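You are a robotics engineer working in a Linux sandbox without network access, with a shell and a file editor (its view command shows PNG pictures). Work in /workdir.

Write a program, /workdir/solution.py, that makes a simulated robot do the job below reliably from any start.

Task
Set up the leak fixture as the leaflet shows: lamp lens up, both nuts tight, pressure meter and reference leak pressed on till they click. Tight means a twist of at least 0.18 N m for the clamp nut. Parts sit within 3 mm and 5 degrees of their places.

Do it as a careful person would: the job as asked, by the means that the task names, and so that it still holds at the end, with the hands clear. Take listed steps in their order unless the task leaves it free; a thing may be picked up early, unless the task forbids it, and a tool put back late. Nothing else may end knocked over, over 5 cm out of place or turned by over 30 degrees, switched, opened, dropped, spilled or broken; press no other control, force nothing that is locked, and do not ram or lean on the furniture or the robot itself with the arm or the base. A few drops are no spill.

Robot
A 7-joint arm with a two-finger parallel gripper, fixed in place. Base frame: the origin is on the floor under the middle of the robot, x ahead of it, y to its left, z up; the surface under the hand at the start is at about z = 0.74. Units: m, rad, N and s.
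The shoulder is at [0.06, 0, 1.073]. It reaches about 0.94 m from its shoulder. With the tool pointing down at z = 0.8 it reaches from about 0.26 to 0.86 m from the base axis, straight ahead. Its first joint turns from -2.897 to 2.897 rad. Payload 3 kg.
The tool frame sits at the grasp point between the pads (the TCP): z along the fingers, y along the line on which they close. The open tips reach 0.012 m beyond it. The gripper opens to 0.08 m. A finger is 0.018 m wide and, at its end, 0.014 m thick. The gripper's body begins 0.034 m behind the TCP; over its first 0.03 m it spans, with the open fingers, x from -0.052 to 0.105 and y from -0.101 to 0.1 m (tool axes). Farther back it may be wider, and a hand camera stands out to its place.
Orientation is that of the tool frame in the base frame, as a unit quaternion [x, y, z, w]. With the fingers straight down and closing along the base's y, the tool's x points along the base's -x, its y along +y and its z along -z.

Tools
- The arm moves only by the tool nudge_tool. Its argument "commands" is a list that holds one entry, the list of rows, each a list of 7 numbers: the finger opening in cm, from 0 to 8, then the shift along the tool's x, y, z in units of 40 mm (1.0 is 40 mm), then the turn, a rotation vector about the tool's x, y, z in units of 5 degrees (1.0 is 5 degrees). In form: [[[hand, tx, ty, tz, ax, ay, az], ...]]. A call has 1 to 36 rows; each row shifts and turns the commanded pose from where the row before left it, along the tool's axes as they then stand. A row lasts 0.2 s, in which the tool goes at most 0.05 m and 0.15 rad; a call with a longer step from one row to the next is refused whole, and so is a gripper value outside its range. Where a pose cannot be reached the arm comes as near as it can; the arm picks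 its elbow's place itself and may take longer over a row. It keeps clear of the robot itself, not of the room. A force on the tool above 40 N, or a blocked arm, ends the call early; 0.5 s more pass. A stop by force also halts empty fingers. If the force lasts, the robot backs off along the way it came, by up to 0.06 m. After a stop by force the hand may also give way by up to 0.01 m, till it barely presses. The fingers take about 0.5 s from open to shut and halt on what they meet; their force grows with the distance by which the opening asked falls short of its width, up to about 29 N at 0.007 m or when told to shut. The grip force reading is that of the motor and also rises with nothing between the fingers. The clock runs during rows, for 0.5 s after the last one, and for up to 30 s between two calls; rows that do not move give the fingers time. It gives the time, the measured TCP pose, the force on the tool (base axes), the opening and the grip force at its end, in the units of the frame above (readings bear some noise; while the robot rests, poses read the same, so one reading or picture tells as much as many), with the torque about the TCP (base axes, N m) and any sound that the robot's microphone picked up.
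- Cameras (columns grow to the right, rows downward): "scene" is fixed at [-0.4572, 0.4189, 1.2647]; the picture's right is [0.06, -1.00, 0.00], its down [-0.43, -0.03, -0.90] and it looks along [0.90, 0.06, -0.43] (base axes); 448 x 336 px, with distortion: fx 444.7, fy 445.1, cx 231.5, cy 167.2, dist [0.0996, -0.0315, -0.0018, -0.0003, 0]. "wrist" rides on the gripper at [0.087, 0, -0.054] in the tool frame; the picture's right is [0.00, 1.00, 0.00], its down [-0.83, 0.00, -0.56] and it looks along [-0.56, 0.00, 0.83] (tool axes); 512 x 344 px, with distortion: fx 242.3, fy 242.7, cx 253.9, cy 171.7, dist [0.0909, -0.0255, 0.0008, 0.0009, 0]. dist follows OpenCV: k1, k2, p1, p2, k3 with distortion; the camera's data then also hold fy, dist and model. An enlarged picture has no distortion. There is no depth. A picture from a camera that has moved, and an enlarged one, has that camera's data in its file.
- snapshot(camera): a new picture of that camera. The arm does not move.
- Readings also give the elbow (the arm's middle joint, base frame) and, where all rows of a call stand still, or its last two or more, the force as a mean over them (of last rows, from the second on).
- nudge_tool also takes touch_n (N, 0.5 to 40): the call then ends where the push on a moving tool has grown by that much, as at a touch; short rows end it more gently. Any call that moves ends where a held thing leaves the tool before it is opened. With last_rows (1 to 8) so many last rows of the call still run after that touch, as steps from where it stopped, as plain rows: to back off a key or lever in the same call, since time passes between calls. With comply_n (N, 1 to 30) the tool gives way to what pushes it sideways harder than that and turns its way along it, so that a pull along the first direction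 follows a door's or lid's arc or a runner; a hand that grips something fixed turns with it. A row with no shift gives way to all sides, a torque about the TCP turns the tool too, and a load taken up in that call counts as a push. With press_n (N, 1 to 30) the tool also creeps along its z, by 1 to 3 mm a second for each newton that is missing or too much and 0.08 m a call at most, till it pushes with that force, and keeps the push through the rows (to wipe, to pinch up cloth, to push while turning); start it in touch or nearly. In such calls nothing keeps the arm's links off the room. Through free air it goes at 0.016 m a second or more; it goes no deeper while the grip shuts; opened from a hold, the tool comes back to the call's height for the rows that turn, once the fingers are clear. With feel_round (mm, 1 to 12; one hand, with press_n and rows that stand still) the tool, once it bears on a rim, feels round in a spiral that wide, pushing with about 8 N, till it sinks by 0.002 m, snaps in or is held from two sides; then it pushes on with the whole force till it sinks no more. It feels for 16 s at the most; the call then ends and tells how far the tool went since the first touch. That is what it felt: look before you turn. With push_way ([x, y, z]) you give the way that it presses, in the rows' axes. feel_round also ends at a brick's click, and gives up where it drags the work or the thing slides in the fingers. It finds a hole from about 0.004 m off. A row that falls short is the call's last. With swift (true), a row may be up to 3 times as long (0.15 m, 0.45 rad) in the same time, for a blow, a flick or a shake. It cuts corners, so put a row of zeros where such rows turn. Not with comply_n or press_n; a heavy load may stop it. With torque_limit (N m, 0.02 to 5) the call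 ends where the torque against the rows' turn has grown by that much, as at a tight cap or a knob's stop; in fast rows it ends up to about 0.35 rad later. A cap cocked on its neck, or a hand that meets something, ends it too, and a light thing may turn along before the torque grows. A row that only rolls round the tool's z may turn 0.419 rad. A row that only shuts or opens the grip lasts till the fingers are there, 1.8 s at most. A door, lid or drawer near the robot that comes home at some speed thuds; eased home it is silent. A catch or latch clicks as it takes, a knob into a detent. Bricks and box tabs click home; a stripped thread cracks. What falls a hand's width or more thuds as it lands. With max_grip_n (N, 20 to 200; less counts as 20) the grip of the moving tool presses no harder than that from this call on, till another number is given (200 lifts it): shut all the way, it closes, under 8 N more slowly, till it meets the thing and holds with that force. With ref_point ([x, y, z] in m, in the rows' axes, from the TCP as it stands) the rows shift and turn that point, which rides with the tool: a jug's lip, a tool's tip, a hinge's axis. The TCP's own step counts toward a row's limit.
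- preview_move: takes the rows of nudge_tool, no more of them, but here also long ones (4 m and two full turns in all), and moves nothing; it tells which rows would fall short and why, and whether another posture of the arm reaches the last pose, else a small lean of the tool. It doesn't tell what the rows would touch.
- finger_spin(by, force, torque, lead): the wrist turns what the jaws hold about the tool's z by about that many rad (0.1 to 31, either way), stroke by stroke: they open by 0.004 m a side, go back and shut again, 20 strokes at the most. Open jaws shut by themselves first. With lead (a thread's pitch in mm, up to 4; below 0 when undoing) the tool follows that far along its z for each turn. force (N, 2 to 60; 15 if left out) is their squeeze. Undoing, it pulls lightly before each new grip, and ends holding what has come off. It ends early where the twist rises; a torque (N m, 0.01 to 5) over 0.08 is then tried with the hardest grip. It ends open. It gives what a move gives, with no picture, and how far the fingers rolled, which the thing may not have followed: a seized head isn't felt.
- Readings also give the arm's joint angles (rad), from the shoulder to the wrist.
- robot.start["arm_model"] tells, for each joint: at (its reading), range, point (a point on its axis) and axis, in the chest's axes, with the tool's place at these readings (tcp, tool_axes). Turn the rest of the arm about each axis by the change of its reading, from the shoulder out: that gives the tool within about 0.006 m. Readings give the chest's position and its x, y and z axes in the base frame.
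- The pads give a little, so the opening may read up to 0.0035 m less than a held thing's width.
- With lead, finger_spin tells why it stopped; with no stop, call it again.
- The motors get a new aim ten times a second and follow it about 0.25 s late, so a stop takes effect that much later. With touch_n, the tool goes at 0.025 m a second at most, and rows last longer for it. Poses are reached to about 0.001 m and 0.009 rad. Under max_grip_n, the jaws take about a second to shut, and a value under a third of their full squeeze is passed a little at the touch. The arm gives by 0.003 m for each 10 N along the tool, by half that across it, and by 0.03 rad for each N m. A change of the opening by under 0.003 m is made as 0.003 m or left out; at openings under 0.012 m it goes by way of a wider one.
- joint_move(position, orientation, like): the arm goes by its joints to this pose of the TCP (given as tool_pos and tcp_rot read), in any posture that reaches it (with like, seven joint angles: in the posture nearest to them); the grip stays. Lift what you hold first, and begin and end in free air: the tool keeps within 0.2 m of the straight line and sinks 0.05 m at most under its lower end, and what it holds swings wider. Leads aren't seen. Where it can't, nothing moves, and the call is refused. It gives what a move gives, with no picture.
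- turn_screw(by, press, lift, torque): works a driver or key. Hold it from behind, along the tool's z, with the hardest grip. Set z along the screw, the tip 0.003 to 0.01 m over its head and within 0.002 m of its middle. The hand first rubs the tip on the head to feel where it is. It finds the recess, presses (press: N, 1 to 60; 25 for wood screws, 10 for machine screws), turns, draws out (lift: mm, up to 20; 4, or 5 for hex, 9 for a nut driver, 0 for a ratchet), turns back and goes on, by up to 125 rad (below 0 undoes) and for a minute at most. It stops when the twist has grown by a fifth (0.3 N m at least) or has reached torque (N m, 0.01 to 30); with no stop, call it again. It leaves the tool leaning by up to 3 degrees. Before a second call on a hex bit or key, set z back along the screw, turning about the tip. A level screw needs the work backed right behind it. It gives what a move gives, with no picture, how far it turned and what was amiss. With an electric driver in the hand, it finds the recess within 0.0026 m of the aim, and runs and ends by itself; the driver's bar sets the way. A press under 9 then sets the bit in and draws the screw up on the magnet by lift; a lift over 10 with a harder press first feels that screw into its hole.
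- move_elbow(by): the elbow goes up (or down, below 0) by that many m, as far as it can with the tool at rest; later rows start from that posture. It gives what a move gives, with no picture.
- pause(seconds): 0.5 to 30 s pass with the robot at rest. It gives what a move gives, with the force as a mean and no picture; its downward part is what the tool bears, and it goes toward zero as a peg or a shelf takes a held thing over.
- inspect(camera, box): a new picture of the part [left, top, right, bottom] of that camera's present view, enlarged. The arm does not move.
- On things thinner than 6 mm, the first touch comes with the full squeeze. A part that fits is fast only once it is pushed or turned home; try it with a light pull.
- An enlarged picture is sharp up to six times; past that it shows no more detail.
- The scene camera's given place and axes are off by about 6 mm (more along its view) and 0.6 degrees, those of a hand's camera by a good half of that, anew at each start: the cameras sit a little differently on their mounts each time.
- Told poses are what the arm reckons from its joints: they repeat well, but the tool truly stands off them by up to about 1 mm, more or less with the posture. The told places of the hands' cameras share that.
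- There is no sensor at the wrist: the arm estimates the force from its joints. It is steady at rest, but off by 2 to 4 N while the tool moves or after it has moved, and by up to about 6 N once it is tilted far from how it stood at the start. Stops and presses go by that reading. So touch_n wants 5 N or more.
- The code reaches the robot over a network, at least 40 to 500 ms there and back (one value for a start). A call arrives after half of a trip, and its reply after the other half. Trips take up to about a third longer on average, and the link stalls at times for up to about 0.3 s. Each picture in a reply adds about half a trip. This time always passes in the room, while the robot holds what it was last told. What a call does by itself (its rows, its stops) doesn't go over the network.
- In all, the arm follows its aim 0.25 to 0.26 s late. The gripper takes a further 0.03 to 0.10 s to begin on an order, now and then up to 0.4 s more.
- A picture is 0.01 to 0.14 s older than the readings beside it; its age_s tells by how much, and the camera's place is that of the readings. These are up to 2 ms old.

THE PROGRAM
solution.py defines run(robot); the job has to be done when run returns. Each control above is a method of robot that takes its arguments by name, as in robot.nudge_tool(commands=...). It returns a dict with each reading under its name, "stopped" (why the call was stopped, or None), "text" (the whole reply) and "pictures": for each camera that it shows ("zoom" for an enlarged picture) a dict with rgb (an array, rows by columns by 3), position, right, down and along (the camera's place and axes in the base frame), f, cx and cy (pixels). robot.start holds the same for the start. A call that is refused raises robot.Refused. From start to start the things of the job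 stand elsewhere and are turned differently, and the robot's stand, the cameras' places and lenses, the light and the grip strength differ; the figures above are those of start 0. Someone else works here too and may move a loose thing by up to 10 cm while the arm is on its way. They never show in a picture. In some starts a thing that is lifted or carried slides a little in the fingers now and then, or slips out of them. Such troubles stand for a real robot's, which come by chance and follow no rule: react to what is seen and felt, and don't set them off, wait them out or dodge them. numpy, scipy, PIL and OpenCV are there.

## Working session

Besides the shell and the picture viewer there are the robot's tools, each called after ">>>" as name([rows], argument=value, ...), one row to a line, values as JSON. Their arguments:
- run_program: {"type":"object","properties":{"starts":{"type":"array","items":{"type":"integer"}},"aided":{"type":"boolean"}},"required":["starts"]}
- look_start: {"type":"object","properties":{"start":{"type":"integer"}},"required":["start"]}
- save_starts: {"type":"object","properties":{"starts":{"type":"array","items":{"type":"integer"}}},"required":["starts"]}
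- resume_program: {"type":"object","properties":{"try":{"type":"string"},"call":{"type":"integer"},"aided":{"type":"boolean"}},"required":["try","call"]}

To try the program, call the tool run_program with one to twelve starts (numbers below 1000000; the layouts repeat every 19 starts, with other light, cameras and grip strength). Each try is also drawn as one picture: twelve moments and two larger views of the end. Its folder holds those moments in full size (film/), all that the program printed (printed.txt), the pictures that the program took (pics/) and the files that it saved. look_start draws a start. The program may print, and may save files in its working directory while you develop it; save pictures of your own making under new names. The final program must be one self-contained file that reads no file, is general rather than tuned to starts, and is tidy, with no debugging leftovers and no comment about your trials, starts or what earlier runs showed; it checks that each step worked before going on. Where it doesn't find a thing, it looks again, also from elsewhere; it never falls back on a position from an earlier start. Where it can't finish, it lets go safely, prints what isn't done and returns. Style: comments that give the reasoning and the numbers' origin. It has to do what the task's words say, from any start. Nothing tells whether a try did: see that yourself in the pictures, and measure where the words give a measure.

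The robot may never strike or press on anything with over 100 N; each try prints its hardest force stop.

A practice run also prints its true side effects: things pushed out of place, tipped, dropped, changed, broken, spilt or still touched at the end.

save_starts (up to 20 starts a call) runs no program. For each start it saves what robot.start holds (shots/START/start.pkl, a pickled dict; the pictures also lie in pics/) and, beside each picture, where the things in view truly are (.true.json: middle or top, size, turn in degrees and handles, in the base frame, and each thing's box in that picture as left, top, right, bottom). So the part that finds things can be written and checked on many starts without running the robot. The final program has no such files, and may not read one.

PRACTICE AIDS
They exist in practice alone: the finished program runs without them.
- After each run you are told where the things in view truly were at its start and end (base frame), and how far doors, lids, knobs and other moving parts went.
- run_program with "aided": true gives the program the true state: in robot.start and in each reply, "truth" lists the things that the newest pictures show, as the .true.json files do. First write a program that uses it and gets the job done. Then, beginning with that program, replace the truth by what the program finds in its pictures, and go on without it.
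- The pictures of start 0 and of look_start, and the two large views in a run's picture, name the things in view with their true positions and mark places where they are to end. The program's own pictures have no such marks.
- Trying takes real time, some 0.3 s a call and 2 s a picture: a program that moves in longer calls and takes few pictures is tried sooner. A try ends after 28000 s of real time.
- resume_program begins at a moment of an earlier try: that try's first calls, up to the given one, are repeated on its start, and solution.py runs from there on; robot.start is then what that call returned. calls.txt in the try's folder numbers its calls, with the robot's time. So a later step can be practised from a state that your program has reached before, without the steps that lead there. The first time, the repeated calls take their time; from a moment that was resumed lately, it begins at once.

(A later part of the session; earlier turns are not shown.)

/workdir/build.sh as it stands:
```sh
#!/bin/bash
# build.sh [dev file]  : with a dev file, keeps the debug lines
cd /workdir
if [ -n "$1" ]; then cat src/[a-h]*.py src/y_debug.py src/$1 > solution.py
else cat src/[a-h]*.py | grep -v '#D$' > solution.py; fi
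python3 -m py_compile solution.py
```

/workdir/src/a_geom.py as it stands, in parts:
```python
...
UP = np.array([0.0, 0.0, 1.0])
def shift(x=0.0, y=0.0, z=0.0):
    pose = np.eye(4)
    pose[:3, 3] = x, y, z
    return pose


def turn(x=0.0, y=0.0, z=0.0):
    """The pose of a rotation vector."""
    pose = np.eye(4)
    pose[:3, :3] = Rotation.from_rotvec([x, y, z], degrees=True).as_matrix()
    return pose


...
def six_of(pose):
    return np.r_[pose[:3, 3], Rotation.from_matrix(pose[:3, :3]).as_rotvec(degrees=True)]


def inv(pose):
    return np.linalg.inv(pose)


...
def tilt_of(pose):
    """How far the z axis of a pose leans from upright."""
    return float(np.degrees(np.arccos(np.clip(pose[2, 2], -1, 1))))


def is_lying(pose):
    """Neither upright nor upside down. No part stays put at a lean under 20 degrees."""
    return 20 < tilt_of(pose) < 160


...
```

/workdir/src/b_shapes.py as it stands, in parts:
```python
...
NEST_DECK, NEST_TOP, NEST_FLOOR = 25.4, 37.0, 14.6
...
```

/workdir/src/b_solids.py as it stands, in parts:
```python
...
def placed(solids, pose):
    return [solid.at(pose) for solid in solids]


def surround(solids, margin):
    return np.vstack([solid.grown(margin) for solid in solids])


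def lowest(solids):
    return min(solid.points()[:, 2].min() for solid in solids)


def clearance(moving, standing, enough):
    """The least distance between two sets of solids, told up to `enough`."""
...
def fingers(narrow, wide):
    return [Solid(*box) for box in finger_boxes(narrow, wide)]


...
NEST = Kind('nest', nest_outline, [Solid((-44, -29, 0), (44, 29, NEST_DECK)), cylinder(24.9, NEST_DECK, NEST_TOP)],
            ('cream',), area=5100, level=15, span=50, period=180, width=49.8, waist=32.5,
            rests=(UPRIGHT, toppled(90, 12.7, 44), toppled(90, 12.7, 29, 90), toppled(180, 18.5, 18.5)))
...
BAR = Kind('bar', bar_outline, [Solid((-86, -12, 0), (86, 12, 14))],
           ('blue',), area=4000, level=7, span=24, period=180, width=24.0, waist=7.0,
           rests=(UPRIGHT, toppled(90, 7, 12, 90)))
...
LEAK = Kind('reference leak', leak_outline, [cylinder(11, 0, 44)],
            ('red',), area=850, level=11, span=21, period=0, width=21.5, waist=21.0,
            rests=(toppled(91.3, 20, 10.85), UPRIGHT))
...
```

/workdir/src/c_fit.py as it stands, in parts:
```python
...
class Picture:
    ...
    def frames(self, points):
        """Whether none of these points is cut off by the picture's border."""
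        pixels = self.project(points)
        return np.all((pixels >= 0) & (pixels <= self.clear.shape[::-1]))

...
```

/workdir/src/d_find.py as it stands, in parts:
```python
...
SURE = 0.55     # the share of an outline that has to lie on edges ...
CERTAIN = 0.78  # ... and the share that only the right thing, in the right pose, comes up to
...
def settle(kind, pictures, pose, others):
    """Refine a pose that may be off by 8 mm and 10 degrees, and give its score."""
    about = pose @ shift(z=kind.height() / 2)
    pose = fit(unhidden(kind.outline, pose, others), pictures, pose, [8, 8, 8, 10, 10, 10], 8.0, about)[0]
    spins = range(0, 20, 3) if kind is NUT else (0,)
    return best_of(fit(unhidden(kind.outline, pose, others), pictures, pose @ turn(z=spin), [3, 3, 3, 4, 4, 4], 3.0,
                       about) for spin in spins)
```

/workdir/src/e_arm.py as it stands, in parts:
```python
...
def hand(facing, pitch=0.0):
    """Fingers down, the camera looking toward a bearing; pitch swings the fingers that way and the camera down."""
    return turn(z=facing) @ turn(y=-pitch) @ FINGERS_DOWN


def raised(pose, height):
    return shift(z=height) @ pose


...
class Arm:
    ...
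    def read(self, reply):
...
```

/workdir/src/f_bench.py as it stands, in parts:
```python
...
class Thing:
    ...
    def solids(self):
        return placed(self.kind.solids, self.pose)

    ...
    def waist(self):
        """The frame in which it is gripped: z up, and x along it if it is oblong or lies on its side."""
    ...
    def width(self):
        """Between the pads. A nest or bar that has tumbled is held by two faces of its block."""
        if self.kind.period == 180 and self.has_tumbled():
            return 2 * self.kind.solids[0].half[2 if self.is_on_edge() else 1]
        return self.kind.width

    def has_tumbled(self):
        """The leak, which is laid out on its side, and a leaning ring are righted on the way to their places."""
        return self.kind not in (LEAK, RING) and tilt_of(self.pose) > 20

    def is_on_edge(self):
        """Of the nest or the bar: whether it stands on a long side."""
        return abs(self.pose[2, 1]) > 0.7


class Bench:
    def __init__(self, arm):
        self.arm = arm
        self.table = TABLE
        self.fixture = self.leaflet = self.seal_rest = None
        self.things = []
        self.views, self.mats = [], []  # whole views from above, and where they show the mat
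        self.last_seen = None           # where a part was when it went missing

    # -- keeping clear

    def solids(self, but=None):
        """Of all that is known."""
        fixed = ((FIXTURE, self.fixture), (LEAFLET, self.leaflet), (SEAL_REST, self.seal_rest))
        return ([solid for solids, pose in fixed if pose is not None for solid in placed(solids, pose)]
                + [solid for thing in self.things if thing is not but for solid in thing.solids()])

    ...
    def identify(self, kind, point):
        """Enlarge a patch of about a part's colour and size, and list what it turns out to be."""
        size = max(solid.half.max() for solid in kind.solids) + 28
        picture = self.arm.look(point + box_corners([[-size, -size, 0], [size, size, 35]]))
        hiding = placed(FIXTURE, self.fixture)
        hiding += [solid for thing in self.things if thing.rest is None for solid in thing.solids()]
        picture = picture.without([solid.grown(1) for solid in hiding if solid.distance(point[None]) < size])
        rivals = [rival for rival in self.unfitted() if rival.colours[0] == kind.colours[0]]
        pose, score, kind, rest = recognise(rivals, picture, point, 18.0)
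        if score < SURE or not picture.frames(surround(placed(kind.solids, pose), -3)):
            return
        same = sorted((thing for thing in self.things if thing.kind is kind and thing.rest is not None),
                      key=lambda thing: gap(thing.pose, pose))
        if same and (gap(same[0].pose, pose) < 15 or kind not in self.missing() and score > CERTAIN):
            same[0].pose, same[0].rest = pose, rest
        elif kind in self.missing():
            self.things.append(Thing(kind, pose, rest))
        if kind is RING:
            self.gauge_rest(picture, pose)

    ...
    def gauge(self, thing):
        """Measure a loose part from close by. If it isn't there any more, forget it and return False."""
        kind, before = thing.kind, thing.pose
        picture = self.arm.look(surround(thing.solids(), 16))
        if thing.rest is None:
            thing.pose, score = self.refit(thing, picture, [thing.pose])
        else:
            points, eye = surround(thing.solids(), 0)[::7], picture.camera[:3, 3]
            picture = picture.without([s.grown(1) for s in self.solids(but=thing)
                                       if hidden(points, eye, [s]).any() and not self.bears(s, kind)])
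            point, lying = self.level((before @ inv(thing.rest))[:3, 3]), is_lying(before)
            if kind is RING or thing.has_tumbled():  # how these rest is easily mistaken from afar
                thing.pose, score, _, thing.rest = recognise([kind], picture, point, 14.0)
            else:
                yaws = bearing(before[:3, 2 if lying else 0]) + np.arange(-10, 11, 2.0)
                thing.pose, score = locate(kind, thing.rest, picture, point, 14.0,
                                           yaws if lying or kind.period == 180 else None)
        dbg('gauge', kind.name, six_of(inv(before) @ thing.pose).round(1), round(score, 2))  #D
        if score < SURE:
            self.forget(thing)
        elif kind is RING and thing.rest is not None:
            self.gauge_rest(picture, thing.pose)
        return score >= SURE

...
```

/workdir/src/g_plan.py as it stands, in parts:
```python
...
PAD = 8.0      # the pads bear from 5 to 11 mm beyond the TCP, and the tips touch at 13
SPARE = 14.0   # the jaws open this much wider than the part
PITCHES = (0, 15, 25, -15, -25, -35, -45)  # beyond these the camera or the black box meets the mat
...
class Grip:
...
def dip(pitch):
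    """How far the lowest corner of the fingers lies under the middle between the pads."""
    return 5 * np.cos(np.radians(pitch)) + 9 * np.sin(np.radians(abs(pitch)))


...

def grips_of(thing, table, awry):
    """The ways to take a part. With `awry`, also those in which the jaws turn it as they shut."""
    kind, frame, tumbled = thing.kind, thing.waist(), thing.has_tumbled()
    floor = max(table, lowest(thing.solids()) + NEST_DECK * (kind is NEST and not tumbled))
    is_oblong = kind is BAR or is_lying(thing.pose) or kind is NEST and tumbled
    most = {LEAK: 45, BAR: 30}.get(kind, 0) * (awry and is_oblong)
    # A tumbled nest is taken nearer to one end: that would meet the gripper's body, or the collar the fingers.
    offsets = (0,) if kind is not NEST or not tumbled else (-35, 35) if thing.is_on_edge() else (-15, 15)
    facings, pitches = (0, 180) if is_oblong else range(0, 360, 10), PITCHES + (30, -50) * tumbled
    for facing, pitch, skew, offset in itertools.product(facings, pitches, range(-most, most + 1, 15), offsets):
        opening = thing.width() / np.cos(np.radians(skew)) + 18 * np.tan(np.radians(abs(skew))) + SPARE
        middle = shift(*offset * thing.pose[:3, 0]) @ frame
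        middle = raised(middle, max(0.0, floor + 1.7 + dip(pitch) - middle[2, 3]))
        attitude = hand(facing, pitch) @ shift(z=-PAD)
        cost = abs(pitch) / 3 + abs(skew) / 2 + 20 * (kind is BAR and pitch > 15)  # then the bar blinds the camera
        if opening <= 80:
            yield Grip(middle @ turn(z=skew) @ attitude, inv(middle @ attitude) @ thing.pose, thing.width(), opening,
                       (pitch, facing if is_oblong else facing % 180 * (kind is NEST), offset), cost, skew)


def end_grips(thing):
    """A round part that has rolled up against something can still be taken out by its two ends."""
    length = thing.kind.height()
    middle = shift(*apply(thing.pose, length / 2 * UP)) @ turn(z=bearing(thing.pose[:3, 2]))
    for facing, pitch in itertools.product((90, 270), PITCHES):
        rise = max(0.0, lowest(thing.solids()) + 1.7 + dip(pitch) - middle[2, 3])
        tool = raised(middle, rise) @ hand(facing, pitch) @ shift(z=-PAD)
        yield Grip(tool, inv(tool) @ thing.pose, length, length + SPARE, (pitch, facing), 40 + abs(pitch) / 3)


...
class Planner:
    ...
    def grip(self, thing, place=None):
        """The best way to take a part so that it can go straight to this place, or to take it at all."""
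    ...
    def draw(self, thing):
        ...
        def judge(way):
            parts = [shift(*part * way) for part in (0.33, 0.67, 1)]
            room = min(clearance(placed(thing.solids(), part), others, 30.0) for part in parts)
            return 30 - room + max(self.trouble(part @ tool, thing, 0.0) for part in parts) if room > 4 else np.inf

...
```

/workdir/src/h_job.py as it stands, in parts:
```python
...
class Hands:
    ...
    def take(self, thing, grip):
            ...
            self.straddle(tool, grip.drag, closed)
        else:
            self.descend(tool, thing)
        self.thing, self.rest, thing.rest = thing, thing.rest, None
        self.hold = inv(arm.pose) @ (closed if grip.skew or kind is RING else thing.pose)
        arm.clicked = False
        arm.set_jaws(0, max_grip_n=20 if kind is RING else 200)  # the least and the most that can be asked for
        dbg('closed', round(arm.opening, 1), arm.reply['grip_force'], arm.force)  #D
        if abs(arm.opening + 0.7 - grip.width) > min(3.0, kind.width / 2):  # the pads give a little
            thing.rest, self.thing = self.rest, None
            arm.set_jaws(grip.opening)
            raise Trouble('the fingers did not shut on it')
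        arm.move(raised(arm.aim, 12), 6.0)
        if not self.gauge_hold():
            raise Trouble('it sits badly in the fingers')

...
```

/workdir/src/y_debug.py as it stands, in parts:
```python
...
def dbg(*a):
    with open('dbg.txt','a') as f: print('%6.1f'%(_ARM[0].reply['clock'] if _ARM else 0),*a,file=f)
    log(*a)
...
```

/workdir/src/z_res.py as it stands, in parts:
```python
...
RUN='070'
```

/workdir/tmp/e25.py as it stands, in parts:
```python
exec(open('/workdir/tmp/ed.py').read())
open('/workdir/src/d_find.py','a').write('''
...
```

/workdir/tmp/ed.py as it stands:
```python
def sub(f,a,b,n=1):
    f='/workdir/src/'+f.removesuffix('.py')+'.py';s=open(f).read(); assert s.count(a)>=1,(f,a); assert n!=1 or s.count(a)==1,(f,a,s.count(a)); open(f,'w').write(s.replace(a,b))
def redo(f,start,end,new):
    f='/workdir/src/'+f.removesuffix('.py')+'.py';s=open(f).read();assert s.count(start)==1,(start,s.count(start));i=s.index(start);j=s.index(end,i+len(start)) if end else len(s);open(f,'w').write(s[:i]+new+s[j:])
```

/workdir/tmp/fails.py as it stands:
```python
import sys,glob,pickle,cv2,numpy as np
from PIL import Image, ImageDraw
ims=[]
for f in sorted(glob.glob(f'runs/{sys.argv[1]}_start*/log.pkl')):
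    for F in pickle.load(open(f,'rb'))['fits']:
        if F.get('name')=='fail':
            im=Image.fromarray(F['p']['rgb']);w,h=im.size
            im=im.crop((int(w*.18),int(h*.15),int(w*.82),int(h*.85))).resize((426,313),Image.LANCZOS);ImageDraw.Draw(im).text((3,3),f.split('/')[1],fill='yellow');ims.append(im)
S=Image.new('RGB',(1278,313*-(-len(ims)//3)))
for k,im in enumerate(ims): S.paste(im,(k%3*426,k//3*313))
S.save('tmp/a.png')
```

>>> resume_program(try="070_start9", call=50)

```text
start 9: the program ran to its end; ended at 428 s after 191 calls; force stops 0; side effects: none; picture: runs/074_start9/film.png
truly, at the start (base frame, m): nylon nest middle [0.2, 0.648, 0.758], turned -83.0 degrees; seal ring middle [0.18, 0.784, 0.755], turned 167.0 degrees; deck lamp middle [0.321, 0.746, 0.757], turned 149.0 degrees; test bell middle [0.533, 0.671, 0.755], turned -103.0 degrees; clamp bar middle [0.679, 0.237, 0.747], turned -116.0 degrees; pressure meter middle [0.518, 0.33, 0.759], turned 40.0 degrees; reference leak middle [0.618, 0.383, 0.751], turned 59.0 degrees; clamp nut middle [0.457, 0.299, 0.75], turned 175.0 degrees; clamp nut middle [0.36, 0.398, 0.75], turned -97.0 degrees
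truly, at the end (base frame, m): nylon nest middle [0.435, 0.576, 0.778], turned -45.0 degrees; seal ring middle [0.18, 0.784, 0.755], turned 167.0 degrees; deck lamp middle [0.321, 0.746, 0.757], turned 149.0 degrees; test bell middle [0.584, 0.669, 0.755], turned -104.0 degrees; clamp bar middle [0.679, 0.237, 0.747], turned -116.0 degrees; pressure meter middle [0.518, 0.33, 0.759], turned 40.0 degrees; reference leak middle [0.618, 0.383, 0.751], turned 59.0 degrees; clamp nut middle [0.457, 0.299, 0.75], turned 175.0 degrees; clamp nut middle [0.36, 0.398, 0.75], turned -97.0 degrees; leaflet middle [0.703, 0.745, 0.873], turned -46.0 degrees; seal rest middle [0.18, 0.784, 0.746], turned 77.0 degrees
OK
```

>>> resume_program(try="070_start7", call=176)

```text
start 7: the program ran to its end; ended at 380 s after 79 calls; force stops 0; side effects: none; picture: runs/075_start7/film.png
truly, at the start (base frame, m): nylon nest middle [0.598, 0.676, 0.758], turned -37.0 degrees; seal ring middle [0.339, 0.506, 0.755], turned 125.0 degrees; deck lamp middle [0.411, 0.395, 0.757], turned 3.0 degrees; test bell middle [0.471, 0.495, 0.755], turned 176.0 degrees; clamp bar middle [0.822, 0.123, 0.747], turned -108.0 degrees; pressure meter middle [0.669, 0.43, 0.759], turned -41.0 degrees; reference leak middle [0.551, 0.164, 0.751], turned -172.0 degrees; clamp nut middle [0.573, 0.514, 0.75], turned 106.0 degrees; clamp nut middle [0.719, 0.171, 0.75], turned -2.0 degrees
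truly, at the end (base frame, m): nylon nest middle [0.647, 0.364, 0.778], turned -45.0 degrees; seal ring middle [0.648, 0.364, 0.788], turned 155.0 degrees; deck lamp middle [0.646, 0.364, 0.792], turned -52.0 degrees; test bell middle [0.647, 0.364, 0.806], turned -120.0 degrees; clamp bar middle [0.822, 0.123, 0.747], turned -108.0 degrees; pressure meter middle [0.669, 0.43, 0.759], turned -41.0 degrees; reference leak middle [0.551, 0.164, 0.751], turned -172.0 degrees; clamp nut middle [0.573, 0.514, 0.75], turned 106.0 degrees; clamp nut middle [0.719, 0.171, 0.75], turned -2.0 degrees; leaflet middle [0.882, 0.566, 0.873], turned -47.0 degrees; seal rest middle [0.339, 0.506, 0.746], turned 35.0 degrees
OK
```

>>> resume_program(try="070_start2", call=210)

```text
start 2: the program ran to its end; ended at 534 s after 80 calls; force stops 0; side effects: none; picture: runs/076_start2/film.png
truly, at the start (base frame, m): nylon nest middle [0.439, 0.74, 0.758], turned -106.0 degrees; seal ring middle [0.22, 0.755, 0.755], turned 120.0 degrees; deck lamp middle [0.575, 0.58, 0.757], turned -23.0 degrees; test bell middle [0.256, 0.633, 0.755], turned 107.0 degrees; clamp bar middle [0.755, 0.149, 0.747], turned -99.0 degrees; pressure meter middle [0.429, 0.411, 0.759], turned -124.0 degrees; reference leak middle [0.674, 0.501, 0.751], turned 40.0 degrees; clamp nut middle [0.584, 0.362, 0.75], turned 74.0 degrees; clamp nut middle [0.567, 0.293, 0.75], turned 139.0 degrees
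truly, at the end (base frame, m): nylon nest middle [0.506, 0.506, 0.778], turned -45.0 degrees; seal ring middle [0.507, 0.506, 0.788], turned 154.0 degrees; deck lamp middle [0.507, 0.505, 0.792], turned 69.0 degrees; test bell middle [0.256, 0.633, 0.755], turned 107.0 degrees; clamp bar middle [0.755, 0.149, 0.747], turned -99.0 degrees; pressure meter middle [0.429, 0.411, 0.759], turned -124.0 degrees; reference leak middle [0.674, 0.501, 0.751], turned 40.0 degrees; clamp nut middle [0.584, 0.362, 0.75], turned 74.0 degrees; clamp nut middle [0.567, 0.293, 0.75], turned 139.0 degrees; leaflet middle [0.716, 0.737, 0.873], turned -41.0 degrees; seal rest middle [0.22, 0.755, 0.746], turned 30.0 degrees
OK
```

```bash
cd /workdir; for d in runs/07[2-6]_*; do echo $d; grep -E 'suspect|rummage|plan|gauge|TROUBLE|aside|closed' $d/log.txt | cut -c1-110 | head -14; done
```

```text
runs/072_start5
  98.8 suspect [-6. 12. 56.] 0.69
 109.0 rummage nest [-11.  18.  32.] 22 0.95
 109.0 plan nest False (0, 180, -15) 0 43 r 695
 143.6 gauge nest [-1.3  0.1  0.4 -0.2  0.2 -0.3] 0.96
 149.5 closed 62.4 42.5 [ 1.3 -0.9  0.1]
 150.6 TROUBLE the fingers did not shut on it
 156.5 plan nest False (15, 180, -15) 0 44 r 696
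 161.7 gauge nest [-0.8  0.2  0.1 -0.3 -0.2  0.2] 0.92
 167.6 closed 62.8 42.2 [ 0.2 -1.3 -1.1]
 168.6 TROUBLE the fingers did not shut on it
 175.1 plan nest False (-15, 180, 15) 0 47 r 696
 180.0 gauge nest [-0.8  0.1 -0.3 -0.3  0.  -0. ] 0.95
 186.1 closed 62.8 42.1 [ 0.4 -0.7  0.6]
 187.3 TROUBLE the fingers did not shut on it
runs/073_start8
 145.2 suspect [  6. -42.  56.] 0.77
 161.8 rummage nest [  9. -22.  46.] 89 0.65
 161.8 plan nest False (-15, 180, 35) 0 73 r 638
 196.9 gauge nest [-0.1 -4.2  0.9 -1.8 -0.5  1.1] 0.86
 205.2 closed 26.0 30.7 [-0.2  0.5  0.2]
 206.8 aside 45 falls
 249.0 plan nest True (0, 140, 0) 0 2 r 508
 261.1 gauge nest [ 0.2 -0.8 -0.5  0.   0.   0.1] 0.97
 269.8 closed 49.3 31.4 [-1.3 -0.1 -0.6]
runs/074_start9
 130.3 suspect [-24. 114.  38.] 0.81
 140.3 rummage nest [-31. 108.  48.] 150 0.96
 140.3 plan nest False (-15, 180, -15) 0 184 r 805
 174.6 gauge nest [ 0.1 -1.4 -1.5 -0.5 -0.1  0.2] 0.86
 180.4 closed 60.0 30.9 [ 0.   0.4 -1.1]
 181.5 aside 111 falls
 249.6 plan nest False (30, 180, -15) 0 150 r 465
 262.2 gauge nest [1.1 0.7 0.1 0.  0.  0.1] 0.87
 270.0 closed 57.8 31.1 [1.7 0.1 1.4]
 271.1 aside 91 falls
 335.4 plan nest False (25, 180, -15) 0 25 r 467
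 341.0 gauge nest [ 0.2  0.1  0.8 -0.4  0.   0. ] 0.97
 348.8 closed 57.8 30.6 [ 0.3 -0.4 -0.5]
 350.0 aside 9 falls
runs/075_start7
 291.9 suspect [-90. -48.   8.] 0.38
 301.5 rummage bell [-85. -67.  -1.] 54 0.45
 301.5 suspect [-96.  -6.  74.] 0.37
 314.0 rummage bell [-71.   1.  85.] 69 0.92
 314.0 plan bell False (25, 180, 0) 0 10 r 669
 323.5 gauge bell [ 0.7  0.3 -0.1  0.3 -0.5 -0. ] 0.93
 329.4 closed 57.2 25.8 [-0.5  0.4  2.8]
 330.6 aside 0 
 348.3 gauge bell [  -1.4    0.4    1.4   -0.    -0.  -120. ] 0.86
 348.3 plan bell True (0, 0, 0) 0 6 r 639
 354.8 gauge bell [-0.5  1.2 -1.   0.   0.   0. ] 0.95
 360.7 closed 57.4 25.9 [0.9 0.6 1.4]
runs/076_start2
 456.0 suspect [12. 78. 26.] 0.64
 471.0 rummage lamp [ 7. 68.  9.] 29 0.72
 471.0 plan lamp False (-15, 0, 0) 0 24 r 749
 478.9 gauge lamp [ 1.3  0.1 -0.5  0.  -0.4 -0. ] 0.98
 486.7 closed 41.0 39.8 [ 0.2 -0.7 -1.6]
 488.2 aside 0 
 503.4 gauge lamp [ -1.4  -1.4  -0.8   0.    0.  -30. ] 0.94
 503.4 plan lamp True (0, 0, 0) 0 3 r 699
 506.2 gauge lamp [-0.3  0.   0.4  0.   0.   0. ] 1.0
 513.9 closed 41.0 39.8 [-0.1  0.1 -1. ]
```

```bash
cd /workdir && cat > tmp/e26.py <<'EOF'
exec(open('/workdir/tmp/ed.py').read())
sub('h_job', """        if abs(arm.opening + 0.7 - grip.width) > min(3.0, kind.width / 2):  # the pads give a little
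""", """        excess = arm.opening + 0.7 - grip.width  # the pads give a little; what leans on something may not come square
        if abs(excess) > kind.width / 2 or not -3 < excess < (10 if self.rest is None else 3):
""")
redo('g_plan', "def grips_of(thing, table, awry):", "def end_grips(thing):", '''def grip_points(thing, awry):
    """Where a part may be taken: how far along its x and how far above its waist, and what that costs. A tumbled
    nest is taken nearer to one end, or that would meet the gripper's body, and the collar the fingers. Taken higher
    up, it can be had from between the posts; the bar can be had by an end that sticks out."""
    if thing.kind is NEST and thing.has_tumbled():
        points = [(35, 0, 0), (35, 18, 10)] if thing.is_on_edge() else [(15, 0, 0), (30, 0, 20)]
    else:
        points = [(0, 0, 0)] + [(45, 0, 60)] * (thing.kind is BAR and awry)
    return sorted({(side * along, rise, cost) for along, rise, cost in points for side in (1, -1)})


def grips_of(thing, table, awry):
    """The ways to take a part. With `awry`, also those that only serve to lay it elsewhere: the jaws may turn it."""
    kind, frame, tumbled = thing.kind, thing.waist(), thing.has_tumbled()
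    floor = max(table, lowest(thing.solids()) + NEST_DECK * (kind is NEST and not tumbled))
    is_oblong = kind is BAR or is_lying(thing.pose) or kind is NEST and tumbled
    most = {LEAK: 45, BAR: 30}.get(kind, 0) * (awry and is_oblong)
    facings, pitches = (0, 180) if is_oblong else range(0, 360, 10), PITCHES + (30, -50) * tumbled
    for facing, pitch, skew, (along, rise, cost) in itertools.product(facings, pitches, range(-most, most + 1, 15),
                                                                      grip_points(thing, awry)):
        opening = thing.width() / np.cos(np.radians(skew)) + 18 * np.tan(np.radians(abs(skew))) + SPARE
        middle = shift(*along * thing.pose[:3, 0] + rise * UP) @ frame
        middle = raised(middle, max(0.0, floor + 1.7 + dip(pitch) - middle[2, 3]))
        attitude = hand(facing, pitch) @ shift(z=-PAD)
        cost += abs(pitch) / 3 + abs(skew) / 2 + 20 * (kind is BAR and pitch > 15)  # then the bar blinds the camera
        if opening <= 80:
            yield Grip(middle @ turn(z=skew) @ attitude, inv(middle @ attitude) @ thing.pose, thing.width(), opening,
                       (pitch, facing if is_oblong else facing % 180 * (kind is NEST), along, rise), cost, skew)


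''')
sub('g_plan', """            room = min(clearance(placed(thing.solids(), part), others, 30.0) for part in parts)
""", """            room = min(clearance(placed(thing.solids(), raised(part, 6)), others, 30.0) for part in parts)
""")
sub('f_bench', """        self.last_seen = None           # where a part was when it went missing
""", """        self.last_seen = None           # where a part was when it went missing
        self.misses = 0                 # how often in a row a part wasn't there, when looked at from close by
""")
sub('f_bench', """        if score < SURE or not picture.frames(surround(placed(kind.solids, pose), -3)):
""", """        if score < (SURE if self.misses < 2 else CERTAIN) or not picture.frames(surround(placed(kind.solids, pose), -3)):
""")
sub('f_bench', """        dbg('gauge', kind.name, six_of(inv(before) @ thing.pose).round(1), round(score, 2))  #D
""", """        if score < CERTAIN:  # it may lean on something
            pose, free = settle(kind, [picture], thing.pose, self.solids(but=thing))
            if free > max(CERTAIN, score + 0.1):
                dbg('leans', round(score, 2), round(free, 2), round(tilt_of(pose)))  #D
                thing.pose, score, thing.rest = pose, free, None
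        dbg('gauge', kind.name, six_of(inv(before) @ thing.pose).round(1), round(score, 2))  #D
        self.misses = self.misses + 1 if score < SURE else 0
""")
EOF
python3 tmp/e26.py; ./build.sh z_drop5.py
```

```text
(no output)
```

>>> run_program(starts=[1,3,5,10,11,15])

```text
start 1: the program ran to its end; ended at 528 s after 278 calls; force stops 0; side effects: none; picture: runs/077_start1/film.png
truly, at the start (base frame, m): nylon nest middle [0.365, 0.572, 0.758], turned -93.0 degrees; seal ring middle [0.214, 0.558, 0.755], turned 172.0 degrees; deck lamp middle [0.383, 0.462, 0.757], turned -45.0 degrees; test bell middle [0.455, 0.7, 0.755], turned -66.0 degrees; clamp bar middle [0.66, 0.292, 0.747], turned 33.0 degrees; pressure meter middle [0.715, 0.448, 0.759], turned 133.0 degrees; reference leak middle [0.773, 0.263, 0.751], turned 22.0 degrees; clamp nut middle [0.912, 0.25, 0.75], turned -119.0 degrees; clamp nut middle [0.831, 0.242, 0.75], turned 118.0 degrees
truly, at the end (base frame, m): nylon nest middle [0.576, 0.435, 0.778], turned -45.0 degrees; seal ring middle [0.577, 0.435, 0.788], turned -176.0 degrees; deck lamp middle [0.576, 0.435, 0.792], turned 78.0 degrees; test bell middle [0.608, 0.805, 0.751], turned -71.0 degrees; clamp bar middle [0.66, 0.292, 0.747], turned 33.0 degrees; pressure meter middle [0.715, 0.448, 0.759], turned 133.0 degrees; reference leak middle [0.773, 0.263, 0.751], turned 22.0 degrees; clamp nut middle [0.912, 0.25, 0.75], turned -119.0 degrees; clamp nut middle [0.831, 0.242, 0.75], turned 118.0 degrees; leaflet middle [0.834, 0.617, 0.873], turned -52.0 degrees; seal rest middle [0.214, 0.558, 0.746], turned 82.0 degrees
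FAILURE fit the bell the bell was not found

start 3: the program ran to its end; ended at 1273 s after 661 calls; force stops 0; side effects: none; picture: runs/077_start3/film.png
truly, at the start (base frame, m): nylon nest middle [0.435, 0.562, 0.758], turned 105.0 degrees; seal ring middle [0.341, 0.476, 0.755], turned 159.0 degrees; deck lamp middle [0.638, 0.524, 0.757], turned 95.0 degrees; test bell middle [0.342, 0.7, 0.755], turned -1.0 degrees; clamp bar middle [0.448, 0.191, 0.747], turned -113.0 degrees; pressure meter middle [0.708, 0.251, 0.759], turned -64.0 degrees; reference leak middle [0.776, 0.021, 0.751], turned 136.0 degrees; clamp nut middle [0.695, 0.471, 0.75], turned -168.0 degrees; clamp nut middle [0.779, 0.228, 0.75], turned 172.0 degrees; seal rest middle [0.341, 0.476, 0.746], turned 69.0 degrees
truly, at the end (base frame, m): nylon nest middle [0.612, 0.4, 0.778], turned 135.0 degrees; seal ring middle [0.612, 0.4, 0.788], turned 89.0 degrees; deck lamp middle [0.611, 0.4, 0.792], turned 107.0 degrees; test bell middle [0.612, 0.4, 0.806], turned -143.0 degrees; clamp bar middle [0.611, 0.4, 0.829], turned 135.0 degrees; pressure meter middle [0.518, 0.419, 0.788], turned -20.0 degrees; reference leak middle [0.631, 0.306, 0.79], turned 116.0 degrees; clamp nut middle [0.661, 0.35, 0.853], turned -38.0 degrees; clamp nut middle [0.562, 0.449, 0.853], turned -133.0 degrees; seal rest middle [0.341, 0.476, 0.746], turned 69.0 degrees; leaflet middle [0.811, 0.655, 0.873], turned -45.0 degrees

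start 5: the program ran to its end; ended at 1145 s after 720 calls; force stops 0; side effects: none; picture: runs/077_start5/film.png
truly, at the start (base frame, m): nylon nest middle [0.477, 0.686, 0.758], turned -26.0 degrees; seal ring middle [0.273, 0.516, 0.755], turned 108.0 degrees; deck lamp middle [0.422, 0.542, 0.757], turned 156.0 degrees; test bell middle [0.61, 0.566, 0.755], turned -77.0 degrees; clamp bar middle [0.804, 0.37, 0.747], turned -65.0 degrees; pressure meter middle [0.631, 0.207, 0.759], turned 153.0 degrees; reference leak middle [0.793, 0.055, 0.751], turned 177.0 degrees; clamp nut middle [0.715, 0.231, 0.75], turned 0.0 degrees; clamp nut middle [0.698, 0.485, 0.75], turned -120.0 degrees; seal rest middle [0.273, 0.516, 0.746], turned 18.0 degrees
truly, at the end (base frame, m): nylon nest middle [0.576, 0.436, 0.778], turned 135.0 degrees; seal ring middle [0.576, 0.435, 0.788], turned -168.0 degrees; deck lamp middle [0.575, 0.436, 0.792], turned 9.0 degrees; test bell middle [0.576, 0.435, 0.806], turned -132.0 degrees; clamp bar middle [0.576, 0.434, 0.829], turned -45.0 degrees; pressure meter middle [0.483, 0.455, 0.788], turned -28.0 degrees; reference leak middle [0.596, 0.342, 0.79], turned 27.0 degrees; clamp nut middle [0.527, 0.484, 0.853], turned 2.0 degrees; clamp nut middle [0.626, 0.385, 0.853], turned -169.0 degrees; leaflet middle [0.822, 0.632, 0.873], turned -51.0 degrees; seal rest middle [0.273, 0.516, 0.746], turned 18.0 degrees

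start 10: the program ran to its end; ended at 240 s after 173 calls; force stops 0; side effects: none; picture: runs/077_start10/film.png
truly, at the start (base frame, m): nylon nest middle [0.62, 0.551, 0.758], turned -22.0 degrees; seal ring middle [0.421, 0.666, 0.755], turned 101.0 degrees; deck lamp middle [0.249, 0.578, 0.757], turned -25.0 degrees; test bell middle [0.391, 0.446, 0.755], turned 143.0 degrees; clamp bar middle [0.873, 0.092, 0.747], turned 11.0 degrees; pressure meter middle [0.552, 0.163, 0.759], turned 22.0 degrees; reference leak middle [0.727, 0.19, 0.751], turned 142.0 degrees; clamp nut middle [0.777, 0.363, 0.75], turned -99.0 degrees; clamp nut middle [0.705, 0.125, 0.75], turned -139.0 degrees
truly, at the end (base frame, m): nylon nest middle [0.612, 0.399, 0.778], turned -45.0 degrees; seal ring middle [0.613, 0.399, 0.788], turned 165.0 degrees; deck lamp middle [0.613, 0.398, 0.792], turned -93.0 degrees; test bell middle [0.565, 0.341, 0.789], turned 131.0 degrees; clamp bar middle [0.873, 0.092, 0.747], turned 11.0 degrees; pressure meter middle [0.552, 0.163, 0.759], turned 22.0 degrees; reference leak middle [0.727, 0.19, 0.751], turned 142.0 degrees; clamp nut middle [0.777, 0.363, 0.75], turned -99.0 degrees; clamp nut middle [0.705, 0.125, 0.75], turned -139.0 degrees; leaflet middle [0.875, 0.561, 0.873], turned -39.0 degrees; seal rest middle [0.421, 0.666, 0.746], turned 11.0 degrees
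FAILURE fit the bell the bell is out of reach

start 11: the program ran to its end; ended at 1291 s after 735 calls; force stops 0; side effects: none; picture: runs/077_start11/film.png
truly, at the start (base frame, m): nylon nest middle [0.225, 0.494, 0.758], turned 98.0 degrees; seal ring middle [0.09, 0.712, 0.755], turned 146.0 degrees; deck lamp middle [-0.002, 0.774, 0.757], turned 79.0 degrees; test bell middle [0.077, 0.841, 0.755], turned 133.0 degrees; clamp bar middle [0.666, 0.467, 0.747], turned -140.0 degrees; pressure meter middle [0.455, 0.379, 0.759], turned -48.0 degrees; reference leak middle [0.542, 0.543, 0.751], turned 142.0 degrees; clamp nut middle [0.741, 0.441, 0.75], turned -24.0 degrees; clamp nut middle [0.416, 0.453, 0.75], turned 91.0 degrees
truly, at the end (base frame, m): nylon nest middle [0.365, 0.647, 0.778], turned 135.0 degrees; seal ring middle [0.365, 0.647, 0.788], turned 135.0 degrees; deck lamp middle [0.365, 0.646, 0.792], turned 80.0 degrees; test bell middle [0.365, 0.647, 0.806], turned 145.0 degrees; clamp bar middle [0.365, 0.646, 0.829], turned -45.0 degrees; pressure meter middle [0.271, 0.667, 0.788], turned -76.0 degrees; reference leak middle [0.384, 0.554, 0.79], turned 162.0 degrees; clamp nut middle [0.315, 0.697, 0.853], turned 18.0 degrees; clamp nut middle [0.414, 0.598, 0.853], turned 59.0 degrees; seal rest middle [0.09, 0.712, 0.746], turned 56.0 degrees; leaflet middle [0.575, 0.877, 0.873], turned -40.0 degrees
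solution.py:682: RuntimeWarning: invalid value encountered in divide
  scores = sums / np.maximum(counts, 0.6 * sizes)  # hiding most of the outline must not pay

start 15: the program ran to its end; ended at 747 s after 426 calls; force stops 0; side effects: wj bell on the floor; picture: runs/077_start15/film.png
truly, at the start (base frame, m): nylon nest middle [0.53, 0.605, 0.758], turned 0.0 degrees; seal ring middle [0.362, 0.757, 0.755], turned 98.0 degrees; deck lamp middle [0.759, 0.364, 0.757], turned -156.0 degrees; test bell middle [0.424, 0.669, 0.755], turned 158.0 degrees; clamp bar middle [0.753, 0.143, 0.747], turned 60.0 degrees; pressure meter middle [0.736, 0.272, 0.759], turned 158.0 degrees; reference leak middle [0.855, 0.256, 0.751], turned 72.0 degrees; clamp nut middle [0.718, 0.454, 0.75], turned -169.0 degrees; clamp nut middle [0.481, 0.347, 0.75], turned -3.0 degrees
truly, at the end (base frame, m): nylon nest middle [0.576, 0.435, 0.778], turned 135.0 degrees; seal ring middle [0.575, 0.434, 0.788], turned -66.0 degrees; deck lamp middle [0.575, 0.435, 0.792], turned 163.0 degrees; clamp bar middle [0.753, 0.143, 0.747], turned 60.0 degrees; pressure meter middle [0.736, 0.272, 0.759], turned 158.0 degrees; reference leak middle [0.855, 0.256, 0.751], turned 72.0 degrees; clamp nut middle [0.718, 0.454, 0.75], turned -169.0 degrees; clamp nut middle [0.481, 0.347, 0.75], turned -3.0 degrees; leaflet middle [0.809, 0.591, 0.873], turned -42.0 degrees
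FAILURE fit the bell the bell was not found
```

```bash
cd /workdir && ls && wc -l src/*.py && cat build.sh && ls runs | tail -8
```

```text
__pycache__
build.sh
lib.py
m1.py
m2.py
m3.py
m4.py
m5.py
m6.py
off.py
pics
runs
shots
show.py
solution.py
src
src_old1
src_old2
src_old3
src_old4
src_old5
src_old6
src_old7
src_old8
src_old9
start0
t1.py
t2.py
t3.py
t4.py
tmp
    89 src/a_geom.py
   231 src/b_shapes.py
   171 src/b_solids.py
   200 src/c_fit.py
   162 src/d_find.py
   250 src/e_arm.py
   348 src/f_bench.py
   289 src/g_plan.py
   333 src/h_job.py
    52 src/h_run.py
    74 src/y_debug.py
    26 src/z_cal.py
    33 src/z_cal2.py
     6 src/z_dev.py
    54 src/z_drop.py
    39 src/z_drop2.py
    33 src/z_drop3.py
    35 src/z_drop4.py
    44 src/z_drop5.py
     5 src/z_full.py
    26 src/z_res.py
     6 src/z_ring.py
    30 src/z_survey.py
     8 src/z_t.py
  2544 total
#!/bin/bash
# build.sh [dev file]  : with a dev file, keeps the debug lines
cd /workdir
if [ -n "$1" ]; then cat src/[a-h]*.py src/y_debug.py src/$1 > solution.py
else cat src/[a-h]*.py | grep -v '#D$' > solution.py; fi
python3 -m py_compile solution.py
075_start7
076_start2
077_start1
077_start10
077_start11
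077_start15
077_start3
077_start5
```

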